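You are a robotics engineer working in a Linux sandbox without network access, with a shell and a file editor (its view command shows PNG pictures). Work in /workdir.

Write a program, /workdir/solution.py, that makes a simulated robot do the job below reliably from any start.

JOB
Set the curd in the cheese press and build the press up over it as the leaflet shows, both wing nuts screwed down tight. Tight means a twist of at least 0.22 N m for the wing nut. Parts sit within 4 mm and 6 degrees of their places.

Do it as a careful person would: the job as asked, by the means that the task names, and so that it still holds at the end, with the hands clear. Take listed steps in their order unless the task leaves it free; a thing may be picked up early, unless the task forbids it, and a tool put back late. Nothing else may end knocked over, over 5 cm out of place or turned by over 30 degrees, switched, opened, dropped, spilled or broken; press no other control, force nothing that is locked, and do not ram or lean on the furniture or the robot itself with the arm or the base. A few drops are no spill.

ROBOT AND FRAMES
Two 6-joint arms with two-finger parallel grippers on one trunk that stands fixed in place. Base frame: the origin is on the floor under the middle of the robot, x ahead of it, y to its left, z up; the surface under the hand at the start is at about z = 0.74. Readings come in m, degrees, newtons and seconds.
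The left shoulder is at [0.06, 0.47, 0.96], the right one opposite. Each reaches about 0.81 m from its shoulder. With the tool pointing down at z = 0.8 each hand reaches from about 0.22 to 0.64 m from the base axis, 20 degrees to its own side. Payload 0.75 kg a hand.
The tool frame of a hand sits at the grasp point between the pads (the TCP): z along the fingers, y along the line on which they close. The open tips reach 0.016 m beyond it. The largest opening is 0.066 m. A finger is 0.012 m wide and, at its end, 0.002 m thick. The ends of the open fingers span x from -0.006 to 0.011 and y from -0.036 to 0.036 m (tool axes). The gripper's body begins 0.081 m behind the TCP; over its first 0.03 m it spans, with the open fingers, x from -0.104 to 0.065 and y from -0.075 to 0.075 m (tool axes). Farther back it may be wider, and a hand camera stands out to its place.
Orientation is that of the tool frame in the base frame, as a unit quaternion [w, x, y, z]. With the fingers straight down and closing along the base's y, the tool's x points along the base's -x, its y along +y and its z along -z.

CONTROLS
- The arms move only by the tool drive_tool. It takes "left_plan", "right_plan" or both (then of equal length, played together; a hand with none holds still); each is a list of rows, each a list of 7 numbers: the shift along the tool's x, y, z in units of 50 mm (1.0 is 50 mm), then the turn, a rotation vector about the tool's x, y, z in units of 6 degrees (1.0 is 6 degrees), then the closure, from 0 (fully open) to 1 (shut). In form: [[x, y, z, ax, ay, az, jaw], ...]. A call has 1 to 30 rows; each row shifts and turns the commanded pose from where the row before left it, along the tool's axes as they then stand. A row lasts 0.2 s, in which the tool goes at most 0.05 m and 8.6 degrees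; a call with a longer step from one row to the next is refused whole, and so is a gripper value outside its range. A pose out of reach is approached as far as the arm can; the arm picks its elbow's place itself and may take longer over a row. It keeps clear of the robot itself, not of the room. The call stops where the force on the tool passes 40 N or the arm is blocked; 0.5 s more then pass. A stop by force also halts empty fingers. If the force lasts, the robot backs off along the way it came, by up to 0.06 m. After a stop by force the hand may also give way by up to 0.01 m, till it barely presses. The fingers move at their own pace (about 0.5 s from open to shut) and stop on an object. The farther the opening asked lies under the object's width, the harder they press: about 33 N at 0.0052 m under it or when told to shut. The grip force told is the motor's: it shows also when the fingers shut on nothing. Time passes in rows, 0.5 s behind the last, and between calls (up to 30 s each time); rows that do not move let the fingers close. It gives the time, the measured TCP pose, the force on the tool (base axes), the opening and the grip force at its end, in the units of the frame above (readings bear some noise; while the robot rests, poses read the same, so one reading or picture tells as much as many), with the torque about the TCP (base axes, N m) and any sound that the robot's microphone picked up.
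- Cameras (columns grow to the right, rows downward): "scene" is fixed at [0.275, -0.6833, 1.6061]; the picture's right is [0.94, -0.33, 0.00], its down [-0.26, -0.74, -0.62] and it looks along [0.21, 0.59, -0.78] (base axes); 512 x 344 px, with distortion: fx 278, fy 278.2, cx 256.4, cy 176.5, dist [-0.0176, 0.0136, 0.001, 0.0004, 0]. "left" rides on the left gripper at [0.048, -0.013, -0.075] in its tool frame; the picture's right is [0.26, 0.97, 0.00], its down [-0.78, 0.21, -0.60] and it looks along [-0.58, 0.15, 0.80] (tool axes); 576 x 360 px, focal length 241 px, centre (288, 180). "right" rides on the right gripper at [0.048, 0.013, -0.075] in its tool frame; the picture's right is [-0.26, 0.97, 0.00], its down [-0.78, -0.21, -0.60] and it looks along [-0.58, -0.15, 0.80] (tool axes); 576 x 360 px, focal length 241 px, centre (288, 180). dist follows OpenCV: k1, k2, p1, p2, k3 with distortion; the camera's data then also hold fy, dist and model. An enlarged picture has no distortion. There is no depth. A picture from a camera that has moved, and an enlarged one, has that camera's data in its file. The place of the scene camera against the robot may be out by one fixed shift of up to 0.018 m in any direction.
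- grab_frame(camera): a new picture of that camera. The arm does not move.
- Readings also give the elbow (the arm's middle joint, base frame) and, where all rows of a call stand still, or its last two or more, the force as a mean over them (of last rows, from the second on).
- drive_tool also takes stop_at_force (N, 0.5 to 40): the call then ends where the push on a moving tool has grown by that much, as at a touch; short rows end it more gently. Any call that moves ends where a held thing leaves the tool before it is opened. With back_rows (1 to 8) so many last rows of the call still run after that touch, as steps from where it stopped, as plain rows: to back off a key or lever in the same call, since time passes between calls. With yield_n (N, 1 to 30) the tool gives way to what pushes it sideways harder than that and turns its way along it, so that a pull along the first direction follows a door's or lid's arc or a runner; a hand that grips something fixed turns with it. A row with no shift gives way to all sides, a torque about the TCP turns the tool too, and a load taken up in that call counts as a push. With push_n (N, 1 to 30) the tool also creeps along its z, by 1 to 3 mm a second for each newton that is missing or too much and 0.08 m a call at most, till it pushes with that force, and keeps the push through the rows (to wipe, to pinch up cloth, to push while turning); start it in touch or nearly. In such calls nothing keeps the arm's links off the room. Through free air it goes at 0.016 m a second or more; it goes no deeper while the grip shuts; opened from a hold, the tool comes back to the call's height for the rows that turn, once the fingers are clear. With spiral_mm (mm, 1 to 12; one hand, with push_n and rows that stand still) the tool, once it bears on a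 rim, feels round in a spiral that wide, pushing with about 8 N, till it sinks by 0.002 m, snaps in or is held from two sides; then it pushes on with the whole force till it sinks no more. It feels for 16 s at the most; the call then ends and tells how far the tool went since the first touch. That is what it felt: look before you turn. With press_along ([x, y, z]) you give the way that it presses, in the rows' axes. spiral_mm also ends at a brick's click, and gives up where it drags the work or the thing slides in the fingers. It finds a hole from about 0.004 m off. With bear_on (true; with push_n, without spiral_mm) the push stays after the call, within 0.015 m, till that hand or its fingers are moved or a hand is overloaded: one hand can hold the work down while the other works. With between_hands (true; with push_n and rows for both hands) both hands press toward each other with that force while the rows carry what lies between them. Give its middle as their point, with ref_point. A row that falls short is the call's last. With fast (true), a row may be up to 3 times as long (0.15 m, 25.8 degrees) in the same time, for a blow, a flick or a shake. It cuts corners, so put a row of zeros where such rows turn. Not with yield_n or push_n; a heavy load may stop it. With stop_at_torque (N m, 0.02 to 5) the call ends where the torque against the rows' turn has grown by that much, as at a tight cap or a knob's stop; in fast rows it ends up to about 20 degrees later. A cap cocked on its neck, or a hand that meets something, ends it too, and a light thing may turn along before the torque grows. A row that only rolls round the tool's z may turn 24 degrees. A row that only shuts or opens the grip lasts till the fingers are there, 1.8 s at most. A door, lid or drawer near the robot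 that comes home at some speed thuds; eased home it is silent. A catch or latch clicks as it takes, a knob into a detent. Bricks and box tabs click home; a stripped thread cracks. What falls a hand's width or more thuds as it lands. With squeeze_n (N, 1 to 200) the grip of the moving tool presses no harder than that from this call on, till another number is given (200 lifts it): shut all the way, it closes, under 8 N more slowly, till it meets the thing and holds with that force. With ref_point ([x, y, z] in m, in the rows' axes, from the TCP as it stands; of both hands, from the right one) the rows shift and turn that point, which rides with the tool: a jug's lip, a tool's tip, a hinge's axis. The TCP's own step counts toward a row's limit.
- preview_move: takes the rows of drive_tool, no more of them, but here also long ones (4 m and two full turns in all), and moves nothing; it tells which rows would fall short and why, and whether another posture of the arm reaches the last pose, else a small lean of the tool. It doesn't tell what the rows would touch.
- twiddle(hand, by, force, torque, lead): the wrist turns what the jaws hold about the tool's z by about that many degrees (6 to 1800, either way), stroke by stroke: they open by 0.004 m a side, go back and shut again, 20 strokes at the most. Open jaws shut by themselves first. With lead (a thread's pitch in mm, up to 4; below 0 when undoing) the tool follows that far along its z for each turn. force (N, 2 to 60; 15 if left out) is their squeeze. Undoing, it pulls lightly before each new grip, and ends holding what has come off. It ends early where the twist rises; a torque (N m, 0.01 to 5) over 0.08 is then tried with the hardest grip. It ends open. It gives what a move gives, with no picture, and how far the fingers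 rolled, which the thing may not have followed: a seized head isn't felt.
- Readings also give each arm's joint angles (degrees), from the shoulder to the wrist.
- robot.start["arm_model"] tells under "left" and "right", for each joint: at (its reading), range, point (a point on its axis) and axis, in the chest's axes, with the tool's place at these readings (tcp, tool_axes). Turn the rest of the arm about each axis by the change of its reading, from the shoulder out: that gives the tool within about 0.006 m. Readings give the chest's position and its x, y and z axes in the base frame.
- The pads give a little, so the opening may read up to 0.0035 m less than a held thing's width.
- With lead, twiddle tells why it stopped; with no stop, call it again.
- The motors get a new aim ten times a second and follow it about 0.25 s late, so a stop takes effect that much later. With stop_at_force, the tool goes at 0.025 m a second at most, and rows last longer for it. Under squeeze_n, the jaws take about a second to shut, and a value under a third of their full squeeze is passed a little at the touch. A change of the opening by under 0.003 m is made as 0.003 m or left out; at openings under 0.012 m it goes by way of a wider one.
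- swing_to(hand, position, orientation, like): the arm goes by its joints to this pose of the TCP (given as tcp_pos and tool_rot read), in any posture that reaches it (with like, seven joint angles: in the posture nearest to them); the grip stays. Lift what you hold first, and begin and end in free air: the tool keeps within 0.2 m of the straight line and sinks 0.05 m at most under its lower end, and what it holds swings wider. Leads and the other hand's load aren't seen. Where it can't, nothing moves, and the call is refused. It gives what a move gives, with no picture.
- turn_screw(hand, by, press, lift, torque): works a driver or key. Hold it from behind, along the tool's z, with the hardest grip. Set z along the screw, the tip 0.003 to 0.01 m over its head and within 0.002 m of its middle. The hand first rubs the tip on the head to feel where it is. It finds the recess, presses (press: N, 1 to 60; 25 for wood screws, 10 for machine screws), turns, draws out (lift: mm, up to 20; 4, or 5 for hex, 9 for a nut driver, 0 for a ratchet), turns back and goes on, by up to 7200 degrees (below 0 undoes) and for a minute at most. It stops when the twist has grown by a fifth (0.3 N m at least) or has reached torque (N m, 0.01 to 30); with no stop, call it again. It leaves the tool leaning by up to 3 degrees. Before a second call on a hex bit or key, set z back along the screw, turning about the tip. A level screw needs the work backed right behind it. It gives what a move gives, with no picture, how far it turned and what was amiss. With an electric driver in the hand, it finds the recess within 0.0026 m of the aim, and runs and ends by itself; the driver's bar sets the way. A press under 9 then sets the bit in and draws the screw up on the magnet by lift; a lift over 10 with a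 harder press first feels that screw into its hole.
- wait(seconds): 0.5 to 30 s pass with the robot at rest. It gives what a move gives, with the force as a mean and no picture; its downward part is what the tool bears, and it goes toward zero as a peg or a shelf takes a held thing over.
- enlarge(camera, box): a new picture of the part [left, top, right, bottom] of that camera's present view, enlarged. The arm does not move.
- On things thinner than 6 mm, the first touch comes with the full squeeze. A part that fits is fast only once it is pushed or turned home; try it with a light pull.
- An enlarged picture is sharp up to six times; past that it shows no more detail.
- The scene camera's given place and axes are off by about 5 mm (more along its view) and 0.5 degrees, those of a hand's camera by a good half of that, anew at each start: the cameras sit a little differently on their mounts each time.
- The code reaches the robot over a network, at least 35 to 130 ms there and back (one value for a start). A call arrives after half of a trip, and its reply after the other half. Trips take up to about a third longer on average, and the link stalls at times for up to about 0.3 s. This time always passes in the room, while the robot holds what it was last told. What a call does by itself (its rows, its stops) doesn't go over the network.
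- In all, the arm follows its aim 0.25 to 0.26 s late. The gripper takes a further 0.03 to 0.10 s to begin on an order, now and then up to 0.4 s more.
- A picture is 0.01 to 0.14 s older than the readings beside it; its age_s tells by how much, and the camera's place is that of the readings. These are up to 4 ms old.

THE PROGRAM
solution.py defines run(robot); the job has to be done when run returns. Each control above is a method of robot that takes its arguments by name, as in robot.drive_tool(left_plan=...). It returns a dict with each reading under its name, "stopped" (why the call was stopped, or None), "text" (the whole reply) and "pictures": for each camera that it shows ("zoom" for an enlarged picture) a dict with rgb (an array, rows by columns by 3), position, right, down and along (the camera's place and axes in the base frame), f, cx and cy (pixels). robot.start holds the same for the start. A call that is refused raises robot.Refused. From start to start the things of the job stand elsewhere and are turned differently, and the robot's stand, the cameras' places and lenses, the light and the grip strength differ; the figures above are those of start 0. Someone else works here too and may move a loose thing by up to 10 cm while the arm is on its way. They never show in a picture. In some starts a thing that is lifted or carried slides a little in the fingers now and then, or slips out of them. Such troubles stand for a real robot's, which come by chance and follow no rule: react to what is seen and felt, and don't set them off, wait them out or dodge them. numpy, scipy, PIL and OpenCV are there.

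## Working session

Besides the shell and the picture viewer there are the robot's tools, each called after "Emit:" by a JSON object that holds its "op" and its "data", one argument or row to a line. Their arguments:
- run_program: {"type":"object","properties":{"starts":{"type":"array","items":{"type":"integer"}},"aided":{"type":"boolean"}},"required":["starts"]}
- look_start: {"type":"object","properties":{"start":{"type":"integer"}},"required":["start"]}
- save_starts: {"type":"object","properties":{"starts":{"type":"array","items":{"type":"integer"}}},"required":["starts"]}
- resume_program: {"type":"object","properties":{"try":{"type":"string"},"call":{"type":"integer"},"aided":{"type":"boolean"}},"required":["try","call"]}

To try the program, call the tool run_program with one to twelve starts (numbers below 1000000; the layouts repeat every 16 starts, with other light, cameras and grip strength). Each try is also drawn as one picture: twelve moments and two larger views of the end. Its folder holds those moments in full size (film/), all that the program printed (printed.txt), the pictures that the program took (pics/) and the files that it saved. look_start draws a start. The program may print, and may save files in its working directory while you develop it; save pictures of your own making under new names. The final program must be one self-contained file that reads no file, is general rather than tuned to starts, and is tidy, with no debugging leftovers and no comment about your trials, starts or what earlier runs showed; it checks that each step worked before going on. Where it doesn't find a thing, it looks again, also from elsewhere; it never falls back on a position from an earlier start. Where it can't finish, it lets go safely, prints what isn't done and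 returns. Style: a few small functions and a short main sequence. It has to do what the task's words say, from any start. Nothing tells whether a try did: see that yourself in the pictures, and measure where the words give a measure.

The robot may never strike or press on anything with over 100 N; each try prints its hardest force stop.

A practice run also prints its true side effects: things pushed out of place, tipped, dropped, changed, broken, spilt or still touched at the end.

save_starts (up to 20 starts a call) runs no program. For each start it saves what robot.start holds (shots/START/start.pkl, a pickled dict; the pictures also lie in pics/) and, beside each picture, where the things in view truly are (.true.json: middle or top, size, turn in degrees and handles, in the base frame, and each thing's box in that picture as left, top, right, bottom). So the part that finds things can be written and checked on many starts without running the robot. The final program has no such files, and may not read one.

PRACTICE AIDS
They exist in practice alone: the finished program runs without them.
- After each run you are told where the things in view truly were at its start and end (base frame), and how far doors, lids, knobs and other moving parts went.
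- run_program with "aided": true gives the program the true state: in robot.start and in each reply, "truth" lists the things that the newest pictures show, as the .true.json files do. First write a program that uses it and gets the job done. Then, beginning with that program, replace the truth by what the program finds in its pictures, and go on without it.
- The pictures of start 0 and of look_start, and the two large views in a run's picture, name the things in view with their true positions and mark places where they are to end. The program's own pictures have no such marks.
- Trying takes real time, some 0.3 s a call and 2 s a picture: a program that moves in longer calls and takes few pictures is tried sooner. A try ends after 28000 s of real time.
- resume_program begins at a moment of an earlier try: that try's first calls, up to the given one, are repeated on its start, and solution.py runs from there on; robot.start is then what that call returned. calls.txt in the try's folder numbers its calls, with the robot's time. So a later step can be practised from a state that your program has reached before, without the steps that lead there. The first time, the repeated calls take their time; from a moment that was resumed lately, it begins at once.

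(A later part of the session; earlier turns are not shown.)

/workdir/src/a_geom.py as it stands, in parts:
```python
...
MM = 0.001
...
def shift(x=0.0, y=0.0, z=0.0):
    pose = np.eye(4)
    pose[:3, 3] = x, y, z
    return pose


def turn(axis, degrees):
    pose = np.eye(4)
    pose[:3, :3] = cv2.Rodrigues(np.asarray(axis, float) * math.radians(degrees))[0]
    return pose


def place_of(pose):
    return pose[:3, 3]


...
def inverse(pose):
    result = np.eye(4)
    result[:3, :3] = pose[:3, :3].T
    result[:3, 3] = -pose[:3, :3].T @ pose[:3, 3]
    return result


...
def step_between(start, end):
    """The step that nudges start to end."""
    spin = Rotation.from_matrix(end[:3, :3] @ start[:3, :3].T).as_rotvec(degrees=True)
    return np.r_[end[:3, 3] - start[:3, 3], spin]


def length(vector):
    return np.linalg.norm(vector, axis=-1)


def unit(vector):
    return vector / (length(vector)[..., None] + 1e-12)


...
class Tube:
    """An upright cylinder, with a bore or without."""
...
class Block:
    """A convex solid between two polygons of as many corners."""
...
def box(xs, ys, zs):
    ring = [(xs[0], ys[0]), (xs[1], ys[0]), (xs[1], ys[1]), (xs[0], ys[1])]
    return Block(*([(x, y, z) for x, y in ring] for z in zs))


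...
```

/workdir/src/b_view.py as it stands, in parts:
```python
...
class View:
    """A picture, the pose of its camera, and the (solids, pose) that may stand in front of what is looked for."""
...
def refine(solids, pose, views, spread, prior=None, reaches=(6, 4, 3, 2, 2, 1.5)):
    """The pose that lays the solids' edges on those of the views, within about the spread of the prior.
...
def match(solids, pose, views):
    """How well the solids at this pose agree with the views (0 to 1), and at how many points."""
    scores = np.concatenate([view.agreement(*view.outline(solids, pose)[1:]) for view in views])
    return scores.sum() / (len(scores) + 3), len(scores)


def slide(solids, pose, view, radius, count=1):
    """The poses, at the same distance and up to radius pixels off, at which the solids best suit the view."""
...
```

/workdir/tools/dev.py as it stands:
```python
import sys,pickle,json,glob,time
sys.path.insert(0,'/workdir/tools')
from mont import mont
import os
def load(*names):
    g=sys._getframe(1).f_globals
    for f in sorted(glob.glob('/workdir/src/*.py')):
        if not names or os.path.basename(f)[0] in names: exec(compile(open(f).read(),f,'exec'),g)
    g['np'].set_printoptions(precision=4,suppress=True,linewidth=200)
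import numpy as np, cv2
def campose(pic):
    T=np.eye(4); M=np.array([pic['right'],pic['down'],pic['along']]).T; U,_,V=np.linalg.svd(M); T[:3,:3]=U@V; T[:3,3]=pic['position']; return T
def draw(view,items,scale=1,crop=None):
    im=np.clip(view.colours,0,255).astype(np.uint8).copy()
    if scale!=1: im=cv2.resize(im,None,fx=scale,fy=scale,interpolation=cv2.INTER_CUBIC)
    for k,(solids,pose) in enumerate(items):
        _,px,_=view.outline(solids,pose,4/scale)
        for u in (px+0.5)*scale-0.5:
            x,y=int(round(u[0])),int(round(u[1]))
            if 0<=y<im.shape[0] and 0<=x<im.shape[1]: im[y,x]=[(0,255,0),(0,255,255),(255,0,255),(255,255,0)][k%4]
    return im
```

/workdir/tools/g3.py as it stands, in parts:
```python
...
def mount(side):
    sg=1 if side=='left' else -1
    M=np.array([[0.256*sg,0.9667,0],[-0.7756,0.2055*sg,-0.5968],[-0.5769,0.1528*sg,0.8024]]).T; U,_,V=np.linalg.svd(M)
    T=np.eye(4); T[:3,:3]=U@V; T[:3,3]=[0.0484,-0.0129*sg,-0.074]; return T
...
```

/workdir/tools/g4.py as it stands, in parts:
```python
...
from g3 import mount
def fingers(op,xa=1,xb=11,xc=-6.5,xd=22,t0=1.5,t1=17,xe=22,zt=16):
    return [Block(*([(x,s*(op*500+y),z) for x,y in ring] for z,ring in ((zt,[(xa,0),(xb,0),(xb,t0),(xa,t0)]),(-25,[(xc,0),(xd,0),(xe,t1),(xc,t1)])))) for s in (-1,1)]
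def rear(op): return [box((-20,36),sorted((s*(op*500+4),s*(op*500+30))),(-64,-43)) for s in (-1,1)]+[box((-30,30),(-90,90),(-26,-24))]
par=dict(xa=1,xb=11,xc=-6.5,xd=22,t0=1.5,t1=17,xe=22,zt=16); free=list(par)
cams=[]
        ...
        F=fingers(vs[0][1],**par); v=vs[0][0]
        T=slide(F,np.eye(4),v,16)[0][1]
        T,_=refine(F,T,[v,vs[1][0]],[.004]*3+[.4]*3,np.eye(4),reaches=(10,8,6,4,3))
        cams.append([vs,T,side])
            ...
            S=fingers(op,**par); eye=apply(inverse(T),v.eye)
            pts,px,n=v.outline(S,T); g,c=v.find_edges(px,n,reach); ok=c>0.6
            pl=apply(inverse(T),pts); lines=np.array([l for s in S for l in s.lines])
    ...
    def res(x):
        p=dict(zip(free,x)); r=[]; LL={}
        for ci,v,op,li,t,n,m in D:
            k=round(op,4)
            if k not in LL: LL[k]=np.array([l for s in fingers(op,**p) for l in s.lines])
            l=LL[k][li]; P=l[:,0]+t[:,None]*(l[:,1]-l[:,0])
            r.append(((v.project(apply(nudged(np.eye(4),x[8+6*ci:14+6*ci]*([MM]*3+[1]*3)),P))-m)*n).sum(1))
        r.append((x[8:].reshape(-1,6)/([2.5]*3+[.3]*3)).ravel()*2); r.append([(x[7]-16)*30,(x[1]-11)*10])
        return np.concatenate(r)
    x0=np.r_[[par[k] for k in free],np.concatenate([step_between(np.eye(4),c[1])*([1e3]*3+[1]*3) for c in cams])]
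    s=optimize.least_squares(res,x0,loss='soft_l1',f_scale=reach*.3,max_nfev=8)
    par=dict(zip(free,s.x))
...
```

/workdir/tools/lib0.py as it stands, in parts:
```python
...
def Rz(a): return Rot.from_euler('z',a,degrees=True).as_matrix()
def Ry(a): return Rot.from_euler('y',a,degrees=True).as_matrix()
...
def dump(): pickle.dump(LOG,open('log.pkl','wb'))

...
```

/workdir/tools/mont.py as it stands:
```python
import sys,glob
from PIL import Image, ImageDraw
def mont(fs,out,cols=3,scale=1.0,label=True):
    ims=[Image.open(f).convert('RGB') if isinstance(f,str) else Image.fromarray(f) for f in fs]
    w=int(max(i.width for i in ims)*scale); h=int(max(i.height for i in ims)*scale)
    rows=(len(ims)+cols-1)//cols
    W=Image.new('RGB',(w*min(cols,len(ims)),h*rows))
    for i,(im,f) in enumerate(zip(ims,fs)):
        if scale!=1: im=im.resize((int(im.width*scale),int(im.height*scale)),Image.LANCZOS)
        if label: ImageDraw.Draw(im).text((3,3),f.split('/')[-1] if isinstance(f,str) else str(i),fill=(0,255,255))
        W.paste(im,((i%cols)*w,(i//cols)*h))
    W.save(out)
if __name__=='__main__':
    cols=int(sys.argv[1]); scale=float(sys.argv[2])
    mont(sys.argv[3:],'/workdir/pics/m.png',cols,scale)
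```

View /workdir/pics/m.png

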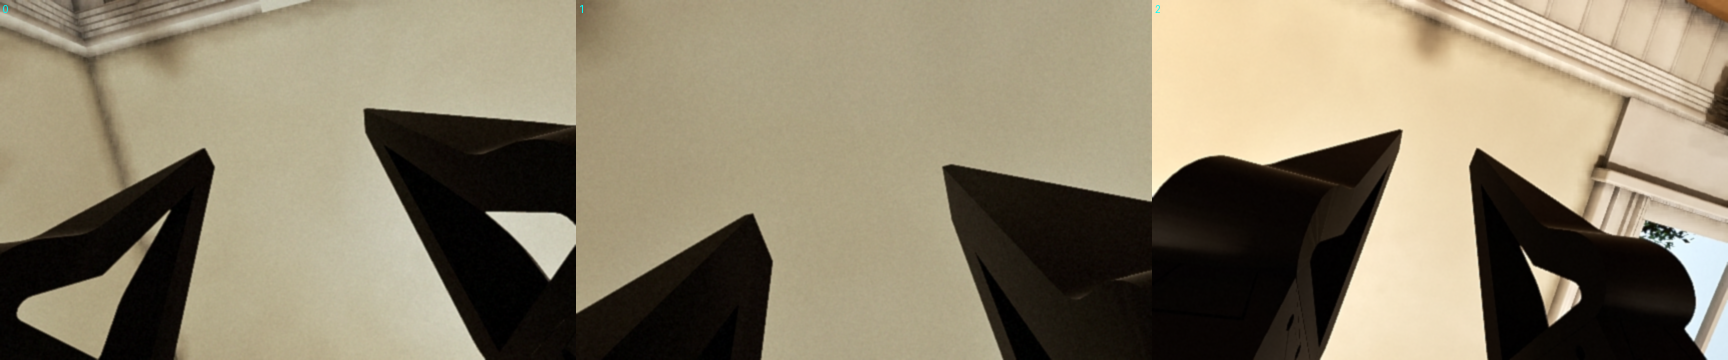

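```bash
cd /workdir/tools; sed -i 's/+\[box((-30,30),(-90,90),(-26,-24))\]//; s/ok=c>0.6/ok=(c>0.7)\&(apply(inverse(T),pts)[:,2]>-0.023)/' g4.py; python3 g4.py
```

```text
{'xa': 0.91, 'xb': 10.98, 'xc': -4.52, 'xd': 21.26, 't0': 1.36, 't1': 15.13, 'xe': 20.68, 'zt': 16.0} 0.3195750767035843
[[-1.96 -0.37  0.12  1.19 -0.16  0.65]
 [-4.13  0.15  5.   -1.21  0.02 -0.68]
 [ 0.56  0.41  1.98  0.99  0.11  0.24]
 [-5.75 -2.57 -0.89 -0.21 -0.9   1.52]
 [-0.23 -2.19  0.41  1.88  0.16  0.63]
 [-2.94 -2.82 -0.64 -0.51  0.05 -0.17]
 [-3.77 -2.13 -1.06  1.26 -0.25  0.67]
 [-0.21  2.63 -2.68 -1.56  0.27 -0.66]]
```

View /workdir/pics/m.png

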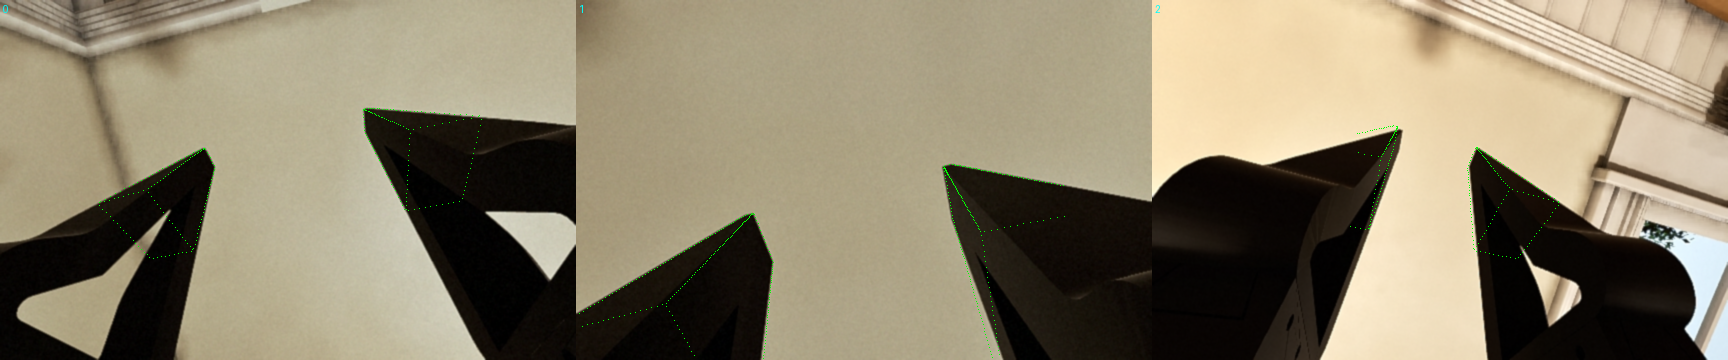

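```bash
cd /workdir/tools; python3 - <<'EOF'
s=open('g4.py').read()
s=s.replace("xe=22,zt=16):","xe=22,zt=16,y0=0,y1=1):").replace("[(xa,0),(xb,0),(xb,t0),(xa,t0)]","[(xa,y0),(xb,y0),(xb,t0),(xa,t0)]").replace("[(xc,0),(xd,0),(xe,t1),(xc,t1)]","[(xc,y1),(xd,y1),(xe,t1),(xc,t1)]")
s=s.replace("par=dict(xa=1,xb=11,xc=-6.5,xd=22,t0=1.5,t1=17,xe=22,zt=16)","par=dict(xa=1,xb=11,xc=-4.5,xd=21.2,t0=1.4,t1=15,xe=21,zt=16,y0=0,y1=0.6)")
s=s.replace("x[8+6*ci:14+6*ci]","x[10+6*ci:16+6*ci]").replace("x[8:]","x[10:]")
s=s.replace("T=slide(F,np.eye(4),v,16)[0][1]","T=max((slide(F,shift(*(d*unit(-v.eye))),v,20)[0] for d in np.arange(-8,9,2)*MM),key=lambda x:x[0])[1]")
s=s.replace("reaches=(10,8,6,4,3)","reaches=(5,4,3)")
open('g4.py','w').write(s)
EOF
python3 g4.py
```

```text
{'xa': 1.05, 'xb': 10.99, 'xc': -14.28, 'xd': 18.22, 't0': 1.58, 't1': 18.62, 'xe': 18.55, 'zt': 16.0, 'y0': -0.06, 'y1': 3.86} 0.19617305447362401
[[-1.59 -0.77 -0.23  0.29 -1.51  0.29]
 [-3.78  0.61  4.69 -0.17 -1.27 -0.21]
 [ 1.    0.12  1.57  0.27 -1.33  0.  ]
 [-8.7  -0.36  4.13 -0.14 -1.66  0.02]
 [ 0.21 -2.69 -0.01  0.68 -1.36  0.12]
 [-2.63 -2.62 -0.93 -0.14 -1.18 -0.1 ]
 [-3.48 -2.53 -1.3   0.36 -1.37  0.28]
 [ 0.2   3.08 -3.08 -0.48 -1.17 -0.19]]
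```

```bash
cd /workdir/tools; python3 - <<'EOF'
s=open('g4.py').read()
a=s.index('def fingers'); b=s.index('def rear')
s=s[:a]+'''def fingers(op,xa=1,xb=11,xc=-6.5,xd=22,t0=1.5,t1=17,xe=22,zt=16,y0=0,y1=1,y2=1,za=16):
    return [Block(*([(x,s*(op*500+y),z) for x,y,z in ring] for ring in ([(xa,y0,za),(xb,y0,zt),(xb,t0,zt),(xa,t0,za)],[(xc,y1,-25),(xd,y2,-25),(xe,t1,-25),(xc,t1,-25)]))) for s in (-1,1)]
'''+s[b:]
s=s.replace("y0=0,y1=0.6)","y0=0,y1=0.6,y2=0.6,za=16)").replace("x[10+6*ci:16+6*ci]","x[12+6*ci:18+6*ci]").replace("x[10:]","x[12:]").replace("max_nfev=8","max_nfev=15,x_scale='jac'")
s=s.replace("r.append([(x[7]-16)*30,(x[1]-11)*10])","r.append(x[12:].reshape(-1,6).mean(0)*[0,0,0,100,100,100]); r.append([(x[7]-16)*30,(x[1]-11)*30])")
s+="\nprint(s.x[12:].reshape(-1,6).mean(0))"
open('g4.py','w').write(s)
EOF
python3 g4.py
```

```text
{'xa': 1.0, 'xb': 11.0, 'xc': -12.59, 'xd': 18.91, 't0': 1.51, 't1': 19.22, 'xe': 19.36, 'zt': 16.0, 'y0': -0.08, 'y1': 3.6, 'y2': 4.27, 'za': 15.91} 0.16706789763252494
[[-1.87 -0.8  -0.2   0.08 -0.15  0.19]
 [-4.07  0.64  4.73  0.02  0.08 -0.12]
 [ 0.69  0.14  1.66  0.24 -0.08  0.02]
 [-8.99 -0.33  4.19  0.04 -0.22  0.12]
 [-0.07 -2.72  0.01  0.45 -0.03  0.01]
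 [-2.93 -2.59 -0.86  0.01  0.2  -0.03]
 [-3.75 -2.57 -1.28  0.1   0.02  0.14]
 [-0.09  3.12 -3.04 -0.24  0.18 -0.07]]
[-2.635  -0.6391  0.6508  0.0871 -0.      0.0305]
```

```bash
cd /workdir
cat > src/c_parts.py <<'EOF'


# ---------------------------------------------------------------- the parts and the hand (mm; a part's origin is at its foot)

ROD_X, ROD_TOP, PLATE = 96, 230, 22
RODS = [[Tube(4, PLATE + 7, ROD_TOP - 23, at=(x, 0), rims=(1,)), Tube(4, ROD_TOP - 23, ROD_TOP - 1, at=(x, 0), rims=(1,)),
         Tube(3, ROD_TOP - 1, ROD_TOP, at=(x, 0), rims=(1,))] for x in (-ROD_X, ROD_X)]
BASE = [box((-130, 130), (-85, 85), (0, PLATE)), *RODS[0], *RODS[1],
        *(Tube(6.9, PLATE, PLATE + 7, at=(x, 0), rims=(1,)) for x in (-ROD_X, ROD_X)),
        *(Tube(4, PLATE, PLATE + 6.5, at=at) for at in itertools.product((-53.4, 53.4), repeat=2))]


def fingers(opening):
    """The fingers' tapered ends, in the tool frame."""
    tip = [(-1.3, 0, 16), (8.7, 0, 16), (8.7, 1.5, 16), (-1.3, 1.5, 16)]
    root = [(-21.5, 5.4, -45), (20.5, 6.3, -45), (21.1, 27.9, -45), (-21.5, 27.9, -45)]
    return [Block(*([(x, side * (opening / MM / 2 + y), z) for x, y, z in ring] for ring in (tip, root))) for side in (-1, 1)]


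def knuckles(opening):
    """The fingers' thick rear parts."""
    return [box((-25, 32), sorted(side * (opening / MM / 2 + y) for y in (6, 27)), (-70, -44)) for side in (-1, 1)]


def camera_mount(side):
    """The hand camera's pose in the tool frame as it is built, before it is measured."""
    sign = 1 if side == "left" else -1
    return shift(0.0484, -0.0129 * sign, -0.074) @ turn(Z, 90 - 14.84 * sign) @ turn(X, -36.64)
EOF
cd tools; cat > g5.py <<'EOF'
from gfit import *
load('c')
from g3 import mount
print(camera_mount('left'),mount('left'))
truth={9:(0.358,-0.091,-97),5:(0.424,0.018,-88),10:(0.364,0,-111)}
out=[];ims=[]
for st,(x,y,a) in truth.items():
    T0=shift(x,y,0.74)@turn(Z,a)
    for e in pickle.load(open(f'/workdir/runs/007_start{st}/log.pkl','rb')):
        if e['tag']!='w': continue
        cam=campose(e['pic']); tool=cam@inverse(mount(e['side']))
        v=View(e['pic'],cam,[(fingers(0)+knuckles(0),tool,0.004)])
        c=[]
        for yaw in (-4,-2,0,2,4):
          for dz in (-.012,0,.012):
            c+=slide(BASE,shift(0,0,dz)@T0@turn(Z,yaw),v,22,2)
        c.sort(key=lambda x:-x[0]); r=[]
        for sc,T in c[:5]:
            T,K=refine(BASE,T,[v],[.02]*3+[4]*3,T0,reaches=(7,6,5,4,3,2,2,1.5))
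            r.append((match(BASE,T,[v])[0],T,K))
        sc,T,K=max(r,key=lambda x:x[0])
        print(st,e['side'][0],np.round([x[0] for x in r],2),(step_between(T0,T)*[1e3,1e3,1e3,1,1,1]).round(1),(np.sqrt(np.diag(np.linalg.inv(K)))*[1e3,1e3,1e3,1,1,1]).round(2)) if st==9 else None
        out.append(dict(st=st,side=e['side'],T0=T0,T=T,K=K,sc=sc,cam=cam,**{k:e[k] for k in('p','R','q','F','cp','cR')},Tq=e['T']))
print(np.round([o['sc'] for o in out],2))
pickle.dump(out,open('/workdir/pics/cal.pkl','wb'))
EOF
time python3 g5.py
```

```text
[[ 0.2561 -0.7756 -0.5769  0.0484]
 [ 0.9666  0.2055  0.1528 -0.0129]
 [ 0.     -0.5968  0.8024 -0.074 ]
 [ 0.      0.      0.      1.    ]] [[ 0.256  -0.7756 -0.5769  0.0484]
 [ 0.9667  0.2055  0.1528 -0.0129]
 [ 0.     -0.5968  0.8024 -0.074 ]
 [ 0.      0.      0.      1.    ]]
9 r [0.63 0.56 0.68 0.62 0.67] [ -9.1  -3.4 -10.2   0.6   1.8  -2.8] [0.4  0.37 1.45 0.2  0.21 0.22]
9 r [0.5  0.5  0.64 0.64 0.5 ] [-1.8 10.8 -0.7  0.8  2.1 -2.6] [0.33 0.85 1.35 0.18 0.17 0.21]
9 r [0.59 0.58 0.59 0.59 0.67] [-4.7  6.6 -5.4  0.8  1.7 -2.9] [0.32 0.54 1.32 0.14 0.15 0.25]
9 r [0.79 0.79 0.79 0.79 0.79] [ -8.6  -9.5 -14.1   1.    1.8  -3.2] [0.64 0.28 0.96 0.26 0.38 0.22]
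9 r [0.64 0.43 0.65 0.64 0.43] [-1.8 10.4 -3.   2.   2.3 -2.5] [0.62 1.19 1.61 0.47 0.36 0.26]
9 r [0.47 0.45 0.43 0.47 0.67] [-9.2  6.3 -1.8  0.6  2.2 -2.6] [0.27 0.47 0.84 0.14 0.1  0.1 ]
9 r [0.64 0.65 0.64 0.65 0.65] [-9.6  3.9 -8.4  0.7  2.3 -3.1] [0.43 0.45 1.32 0.17 0.17 0.18]
9 r [0.62 0.45 0.42 0.62 0.45] [ 4.2  9.8  1.6  1.6  2.6 -3. ] [0.52 1.25 1.23 0.38 0.31 0.21]
9 r [0.59 0.65 0.66 0.56 0.65] [-9.2 -2.8 -7.7  0.4  1.6 -2.8] [0.34 0.35 1.29 0.17 0.19 0.22]
9 r [0.55 0.5  0.45 0.61 0.55] [ -3.6  -2.1 -11.8   1.4   1.   -3.6] [0.43 0.42 1.03 0.14 0.2  0.26]
9 r [0.5  0.51 0.51 0.5  0.5 ] [-7.3  7.4 -4.7  0.7  0.5 -2.7] [0.38 0.8  1.81 0.24 0.23 0.24]
9 r [0.6  0.6  0.6  0.75 0.75] [-4.1  2.6 -7.4  0.9  1.8 -3.3] [0.37 0.53 1.35 0.14 0.16 0.24]
9 r [0.79 0.79 0.79 0.79 0.79] [-7.1  0.7 -4.2 -0.4  2.3 -3.1] [0.62 0.62 1.24 1.29 1.82 0.24]
9 r [0.67 0.67 0.67 0.67 0.67] [-10.1  -8.5 -11.5   0.4   1.7  -2.5] [0.6  0.36 1.41 0.26 0.3  0.26]
9 l [0.56 0.55 0.56 0.55 0.55] [  8.7   4.7 -16.1   0.1  -1.2  -2.5] [0.35 0.51 1.25 0.18 0.2  0.18]
9 l [0.62 0.63 0.63 0.57 0.63] [15.3  1.3 -2.8  0.3 -2.4 -3.2] [0.54 0.5  0.84 0.18 0.32 0.31]
9 l [0.61 0.61 0.61 0.61 0.61] [  8.4   8.4 -14.8   1.9  -1.5  -2. ] [0.37 0.7  1.3  0.18 0.16 0.16]
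9 l [0.42 0.49 0.42 0.54 0.49] [  4.2   4.9 -13.1   1.3  -1.   -2.9] [0.36 0.86 1.17 0.19 0.21 0.25]
9 l [0.48 0.48 0.38 0.48 0.48] [  7.7   3.2 -11.2   0.2  -0.4  -3. ] [0.4  0.94 1.42 0.25 0.31 0.31]
9 l [0.66 0.66 0.66 0.66 0.66] [23.3  7.  -5.9  1.9 -2.8 -1.9] [0.7  0.68 1.2  0.4  0.32 0.28]
9 l [0.69 0.68 0.68 0.54 0.46] [ 19.1   6.2 -11.4   2.1  -3.   -1.9] [0.7  0.85 1.11 0.39 0.3  0.26]
9 l [0.62 0.62 0.4  0.34 0.43] [12.2  7.2 -7.2  2.3 -1.6 -2.5] [0.43 0.47 0.67 0.34 0.24 0.21]
9 l [0.7 0.7 0.7 0.7 0.7] [ 16.7   5.8 -12.6   1.9  -2.9  -2.2] [0.76 1.06 1.61 0.48 0.34 0.24]
9 l [0.67 0.67 0.66 0.66 0.4 ] [ 10.7   7.3 -20.    1.5  -2.1  -2.3] [0.38 0.73 1.07 0.3  0.2  0.18]
9 l [0.66 0.66 0.66 0.66 0.66] [  4.    4.3 -14.8   2.1  -1.8  -2.6] [0.37 0.85 1.07 0.26 0.24 0.19]
9 l [0.52 0.52 0.52 0.48 0.31] [  9.4   7.1 -12.7   1.   -0.7  -2.3] [0.37 0.53 1.24 0.2  0.22 0.2 ]
9 l [0.68 0.66 0.66 0.66 0.76] [15.9  2.9 -4.7  2.3 -2.7 -2.3] [0.53 0.36 0.85 0.16 0.28 0.19]
9 l [0.68 0.68 0.68 0.68 0.62] [ 11.8   6.  -10.3   1.8  -1.9  -2.3] [0.37 0.39 0.91 0.22 0.37 0.18]
[0.68 0.64 0.67 0.79 0.65 0.67 0.65 0.62 0.66 0.61 0.51 0.75 0.79 0.67 0.56 0.63 0.61 0.54 0.48 0.66 0.69 0.62 0.7  0.67 0.66 0.52 0.76 0.68 0.59 0.78 0.63 0.75 0.6  0.71 0.82 0.75 0.68 0.72 0.72
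 0.63 0.69 0.67 0.72 0.86 0.73 0.7  0.62 0.73 0.65 0.76 0.78 0.77 0.83 0.8  0.7  0.78 0.5  0.57 0.74 0.58 0.56 0.42 0.62 0.34 0.58 0.79 0.71 0.67 0.66 0.7  0.5  0.53 0.6  0.62 0.66 0.87 0.74 0.63
 0.71 0.72 0.72 0.81 0.71 0.65]
real	0m51.212s
user	0m50.195s
sys	0m2.294s
```

```bash
cd /workdir/tools; cat > g6.py <<'EOF'
from gfit import *
load('c')
from lib0 import Rz,Ry
D=pickle.load(open('/workdir/pics/cal.pkl','rb'))
def chain(side,T):
    sg=1 if side=='right' else -1
    S=np.array([0.06,-0.47*sg,0.96]); R=T[:3,:3]; W=T[:3,3]-0.1997*R[:,2]; w=W-S; d=length(w)
    az=np.degrees(np.arctan2(w[1],w[0])); U,F=0.3058,0.3
    bend=np.degrees(np.arccos(min(1,(d*d-U*U-F*F)/(2*U*F))))
    up=np.degrees(np.arctan2(np.hypot(w[0],w[1]),w[2])-np.arccos(min(1,(d*d+U*U-F*F)/(2*U*d))))
    Rf=Rz(az)@Ry(up+bend); a,b,c=Rotation.from_matrix(Rf.T@R).as_euler('ZYZ',degrees=True)
    E=S+Rz(az)@Ry(up)@Z*U
    ax=np.array([Z,Rz(az)@Y,Rz(az)@Y,Rf@Z,Rf@Rz(a)@Y,R[:,2]]); pt=np.array([S,S,E,W,W,W])
    masses=[(0.8,S+(E-S)*.7,1),(0.32,E+(W-E)*.35,2),(0.41,E+(W-E)*.85,3),(0.12,W+.04*R[:,2],4),(0.6,W+.1*R[:,2]-.012*R[:,0],5)]
    tq=np.array([sum(m*np.cross(p-pt[j],-9.81*Z)@ax[j] for m,p,k in masses if k>=j) for j in range(6)])
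    return np.array([az,up,bend,a,b,c]),ax,pt,tq
def design(o,groups):
    tool=o['cam']@inverse(camera_mount(o['side'])); q,ax,pt,tq=chain(o['side'],tool)
    Tc=np.eye(4); Tc[:3,:3]=o['cR']; Tc[:3,3]=o['cp']; lag=chain(o['side'],Tc)[0]-q
    c=place_of(o['T0']); J=-np.c_[np.radians(np.cross(ax,c-pt))*1000,ax].T
    Rt=tool[:3,:3]; M=-np.block([[Rt,np.radians(np.cross(Rt.T,c-place_of(o['cam']))).T*1000],[np.zeros((3,3)),Rt]])
    G=dict(off=(J,[2]*6),grav=(J[:,1:]*tq[1:],[.5,.5,3,3,3]),gsign=(J[:,1:]*np.tanh(tq[1:]/.03),[.5]*5),lag=(J*lag,[2]*6),mount=(M,[3]*3+[.3]*3),base=(np.eye(6)[:,[0,1,2,5]],[.4,.4,.2,.3]),
       root=(np.eye(6),[3,3,3,.5,.5,.5]),gain=(J*np.sin(np.radians(q)),[1]*6),gain2=(J*np.cos(np.radians(q)),[1]*6),tcp=(-np.r_[Rt,np.zeros((3,3))],[3]*3))
    return np.concatenate([G[g][0] for g in groups],1),np.concatenate([G[g][1] for g in groups]),[len(G[g][1]) for g in groups]
if __name__=='__main__':
  for groups in (['base','mount','off'],['base','mount','off','grav'],['base','mount','off','gsign'],['base','mount','off','lag'],['base','mount','off','root'],['base','mount','off','gain','gain2'],['base','mount','off','grav','gsign','lag']):
    print(groups); allr=[]
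    for st in (9,5,10):
        for side in ('right','left'):
            O=[o for o in D if o['st']==st and o['side']==side and o['sc']>0.58]
            sc=np.array([1e3]*3+[1]*3); A=[];Yv=[];Wm=[]
            for o in O:
                a,sd,ns=design(o,groups); C=np.linalg.inv(o['K']/np.outer(sc,sc))+np.diag(np.square([.5]*3+[.1]*3))
                A.append(a);Yv.append(step_between(o['T0'],o['T'])*sc);Wm.append(np.linalg.cholesky(np.linalg.inv(C)).T)
            f=lambda x:np.r_[np.concatenate([w@(a@x-y) for a,y,w in zip(A,Yv,Wm)]),x/sd]
            s=optimize.least_squares(f,np.zeros(len(sd)),loss='soft_l1')
            r=np.array([y-a@s.x for a,y in zip(A,Yv)]); allr.append(r)
            if groups[-1] in('off','lag'): print('  ',st,side[0],len(O),round(s.cost,1),*[x.round(1) for x in np.split(s.x,np.cumsum(ns))[1:-1]])
    print('   median abs',np.median(abs(np.concatenate(allr)),0).round(2),'rms',np.concatenate(allr).std(0).round(2))
EOF
python3 g6.py
```

```text
['base', 'mount', 'off']
   9 r 13 26.3 [-0.3  1.  -6.7 -0.1 -0.1 -0. ] [ 0.9  0.  -0.2 -1.7 -0.3 -3.1]
   9 l 10 39.6 [  4.5   2.8 -11.1   0.2   0.   -0.1] [ 0.   0.6 -0.7 -1.6 -0.5 -2.5]
   5 r 14 39.6 [-1.9  0.6 -4.4  0.   0.1 -0. ] [-0.2  0.1  0.   0.9 -0.8 -4. ]
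   5 l 14 32.1 [ 6.7  1.  -2.7 -0.1  0.2 -0.1] [ 0.   0.1  0.1  0.5  0.6 -3. ]
   10 r 8 33.5 [ 5.9  4.5 -6.8  0.1 -0.1 -0. ] [-0.1 -0.3  0.4  3.5 -3.3 -0.2]
   10 l 12 39.1 [-0.5  3.   0.3  0.   0.1 -0. ] [-1.6  0.5 -0.6  3.7 -0.  -0.2]
   median abs [0.45 0.4  0.79 0.2  0.31 0.07] rms [0.65 0.94 1.72 0.47 0.64 0.17]
['base', 'mount', 'off', 'grav']
   median abs [0.36 0.3  0.7  0.2  0.2  0.08] rms [0.58 0.9  1.68 0.48 0.61 0.16]
['base', 'mount', 'off', 'gsign']
   median abs [0.42 0.36 0.83 0.19 0.27 0.07] rms [0.67 0.91 1.77 0.49 0.63 0.15]
['base', 'mount', 'off', 'lag']
   9 r 13 24.7 [-0.4  0.9 -6.8 -0.1 -0.1 -0. ] [ 0.9 -0.  -0.1 -1.7 -0.4 -3.1] [-0.1  0.2  0.1  0.   0.1 -0.1]
   9 l 10 35.7 [  4.3   2.9 -10.5   0.3   0.   -0.1] [-0.   0.6 -0.7 -1.5 -0.5 -2.6] [ 0.  -0.1 -0.   0.1  0.1  0. ]
   5 r 14 37.1 [-2.2  0.7 -4.   0.   0.1 -0.1] [-0.2 -0.1  0.2  0.8 -0.8 -4.1] [ 0.1  0.1 -0.   0.2 -0.   0.1]
   5 l 14 30.5 [ 7.   0.9 -3.1 -0.1  0.2 -0.1] [ 0.   0.1  0.1  0.5  0.5 -3. ] [ 0.1 -0.  -0.  -0.   0.1 -0.2]
   10 r 8 32.0 [ 5.5  5.  -6.6  0.1 -0.1 -0. ] [-0.1 -0.4  0.5  3.4 -3.3 -0. ] [ 0.   0.1 -0.   0.2 -0.1  0.2]
   10 l 12 35.5 [-0.1  3.   0.6  0.1  0.1 -0. ] [-1.5  0.5 -0.6  3.7  0.  -0.1] [ 0.1 -0.1 -0.   0.1  0.2 -0.1]
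   median abs [0.36 0.37 0.74 0.2  0.29 0.08] rms [0.62 0.9  1.67 0.47 0.63 0.15]
['base', 'mount', 'off', 'root']
   median abs [0.39 0.37 0.79 0.19 0.28 0.07] rms [0.56 0.86 1.7  0.45 0.6  0.15]
['base', 'mount', 'off', 'gain', 'gain2']
   median abs [0.39 0.39 0.68 0.16 0.22 0.07] rms [0.58 0.86 1.68 0.47 0.6  0.16]
['base', 'mount', 'off', 'grav', 'gsign', 'lag']
   9 r 13 22.0 [-0.6  0.9 -5.7 -0.1 -0.1 -0. ] [ 0.8 -0.1  0.1 -1.7 -0.2 -3. ] [ 0.  -0.   0.4  0.4 -0.2] [-0.   0.   0.  -0.  -0.2] [-0.   0.2  0.1 -0.   0.1  0.1]
   9 l 10 32.6 [ 3.8  2.1 -6.7  0.2  0.1 -0.1] [ 0.  -0.4 -0.2 -1.6 -0.6 -2.6] [ 0.  -0.   1.2  1.   0.4] [-0. -0. -0. -0. -0.] [-0.1 -0.1 -0.  -0.1 -0.   0. ]
   5 r 14 32.4 [-3.   0.3 -2.6 -0.   0.2 -0. ] [-0.1 -0.8  0.   0.8 -0.9 -4. ] [ 0.1  0.1  0.6  0.7 -0.2] [-0.   0.   0.  -0.1 -0.1] [ 0.1 -0.  -0.   0.1 -0.   0.1]
   5 l 14 26.5 [ 7.3  0.7 -1.4 -0.1  0.1 -0. ] [ 0.1  0.2 -0.1  0.4  0.6 -2.9] [-0.  -0.   0.4  1.   0. ] [ 0.  -0.   0.   0.   0.1] [-0.  -0.1 -0.1 -0.1 -0.1 -0.1]
   10 r 8 20.4 [ 3.6  4.  -6.7  0.1  0.  -0. ] [-0.4 -1.6  1.   3.6 -3.2 -0.1] [ 0.1  0.1  0.8 -0.1 -0.1] [-0.1  0.1  0.  -0.1 -0.1] [-0.1  0.1  0.2 -0.   0.3  0.3]
   10 l 12 31.9 [-0.9  2.6  3.2  0.1  0.2 -0. ] [-1.5  0.1 -0.7  3.8 -0.  -0.2] [ 0.   0.   0.8  1.6 -0.1] [ 0.  -0.   0.  -0.   0.1] [ 0.  -0.2 -0.1 -0.  -0.1 -0. ]
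   median abs [0.33 0.37 0.76 0.19 0.21 0.07] rms [0.52 0.91 1.62 0.49 0.6  0.15]
```

```bash
cd /workdir; ls; ls tools src runs
```

```text
pics
runs
shots
solution.py
src
start0
tools
runs:
002_start0
003_start11
004_start11
005_start0
006_start0
007_start10
007_start5
007_start9
008_start3
009_start12
009_start2
009_start23
009_start5

src:
a_geom.py
b_view.py
c_parts.py

tools:
dev.py
e1.py
e2.py
e3.py
e4.py
e5.py
g1.py
g2.py
g3.py
g4.py
g5.py
g6.py
gfit.py
lib0.py
mont.py
```

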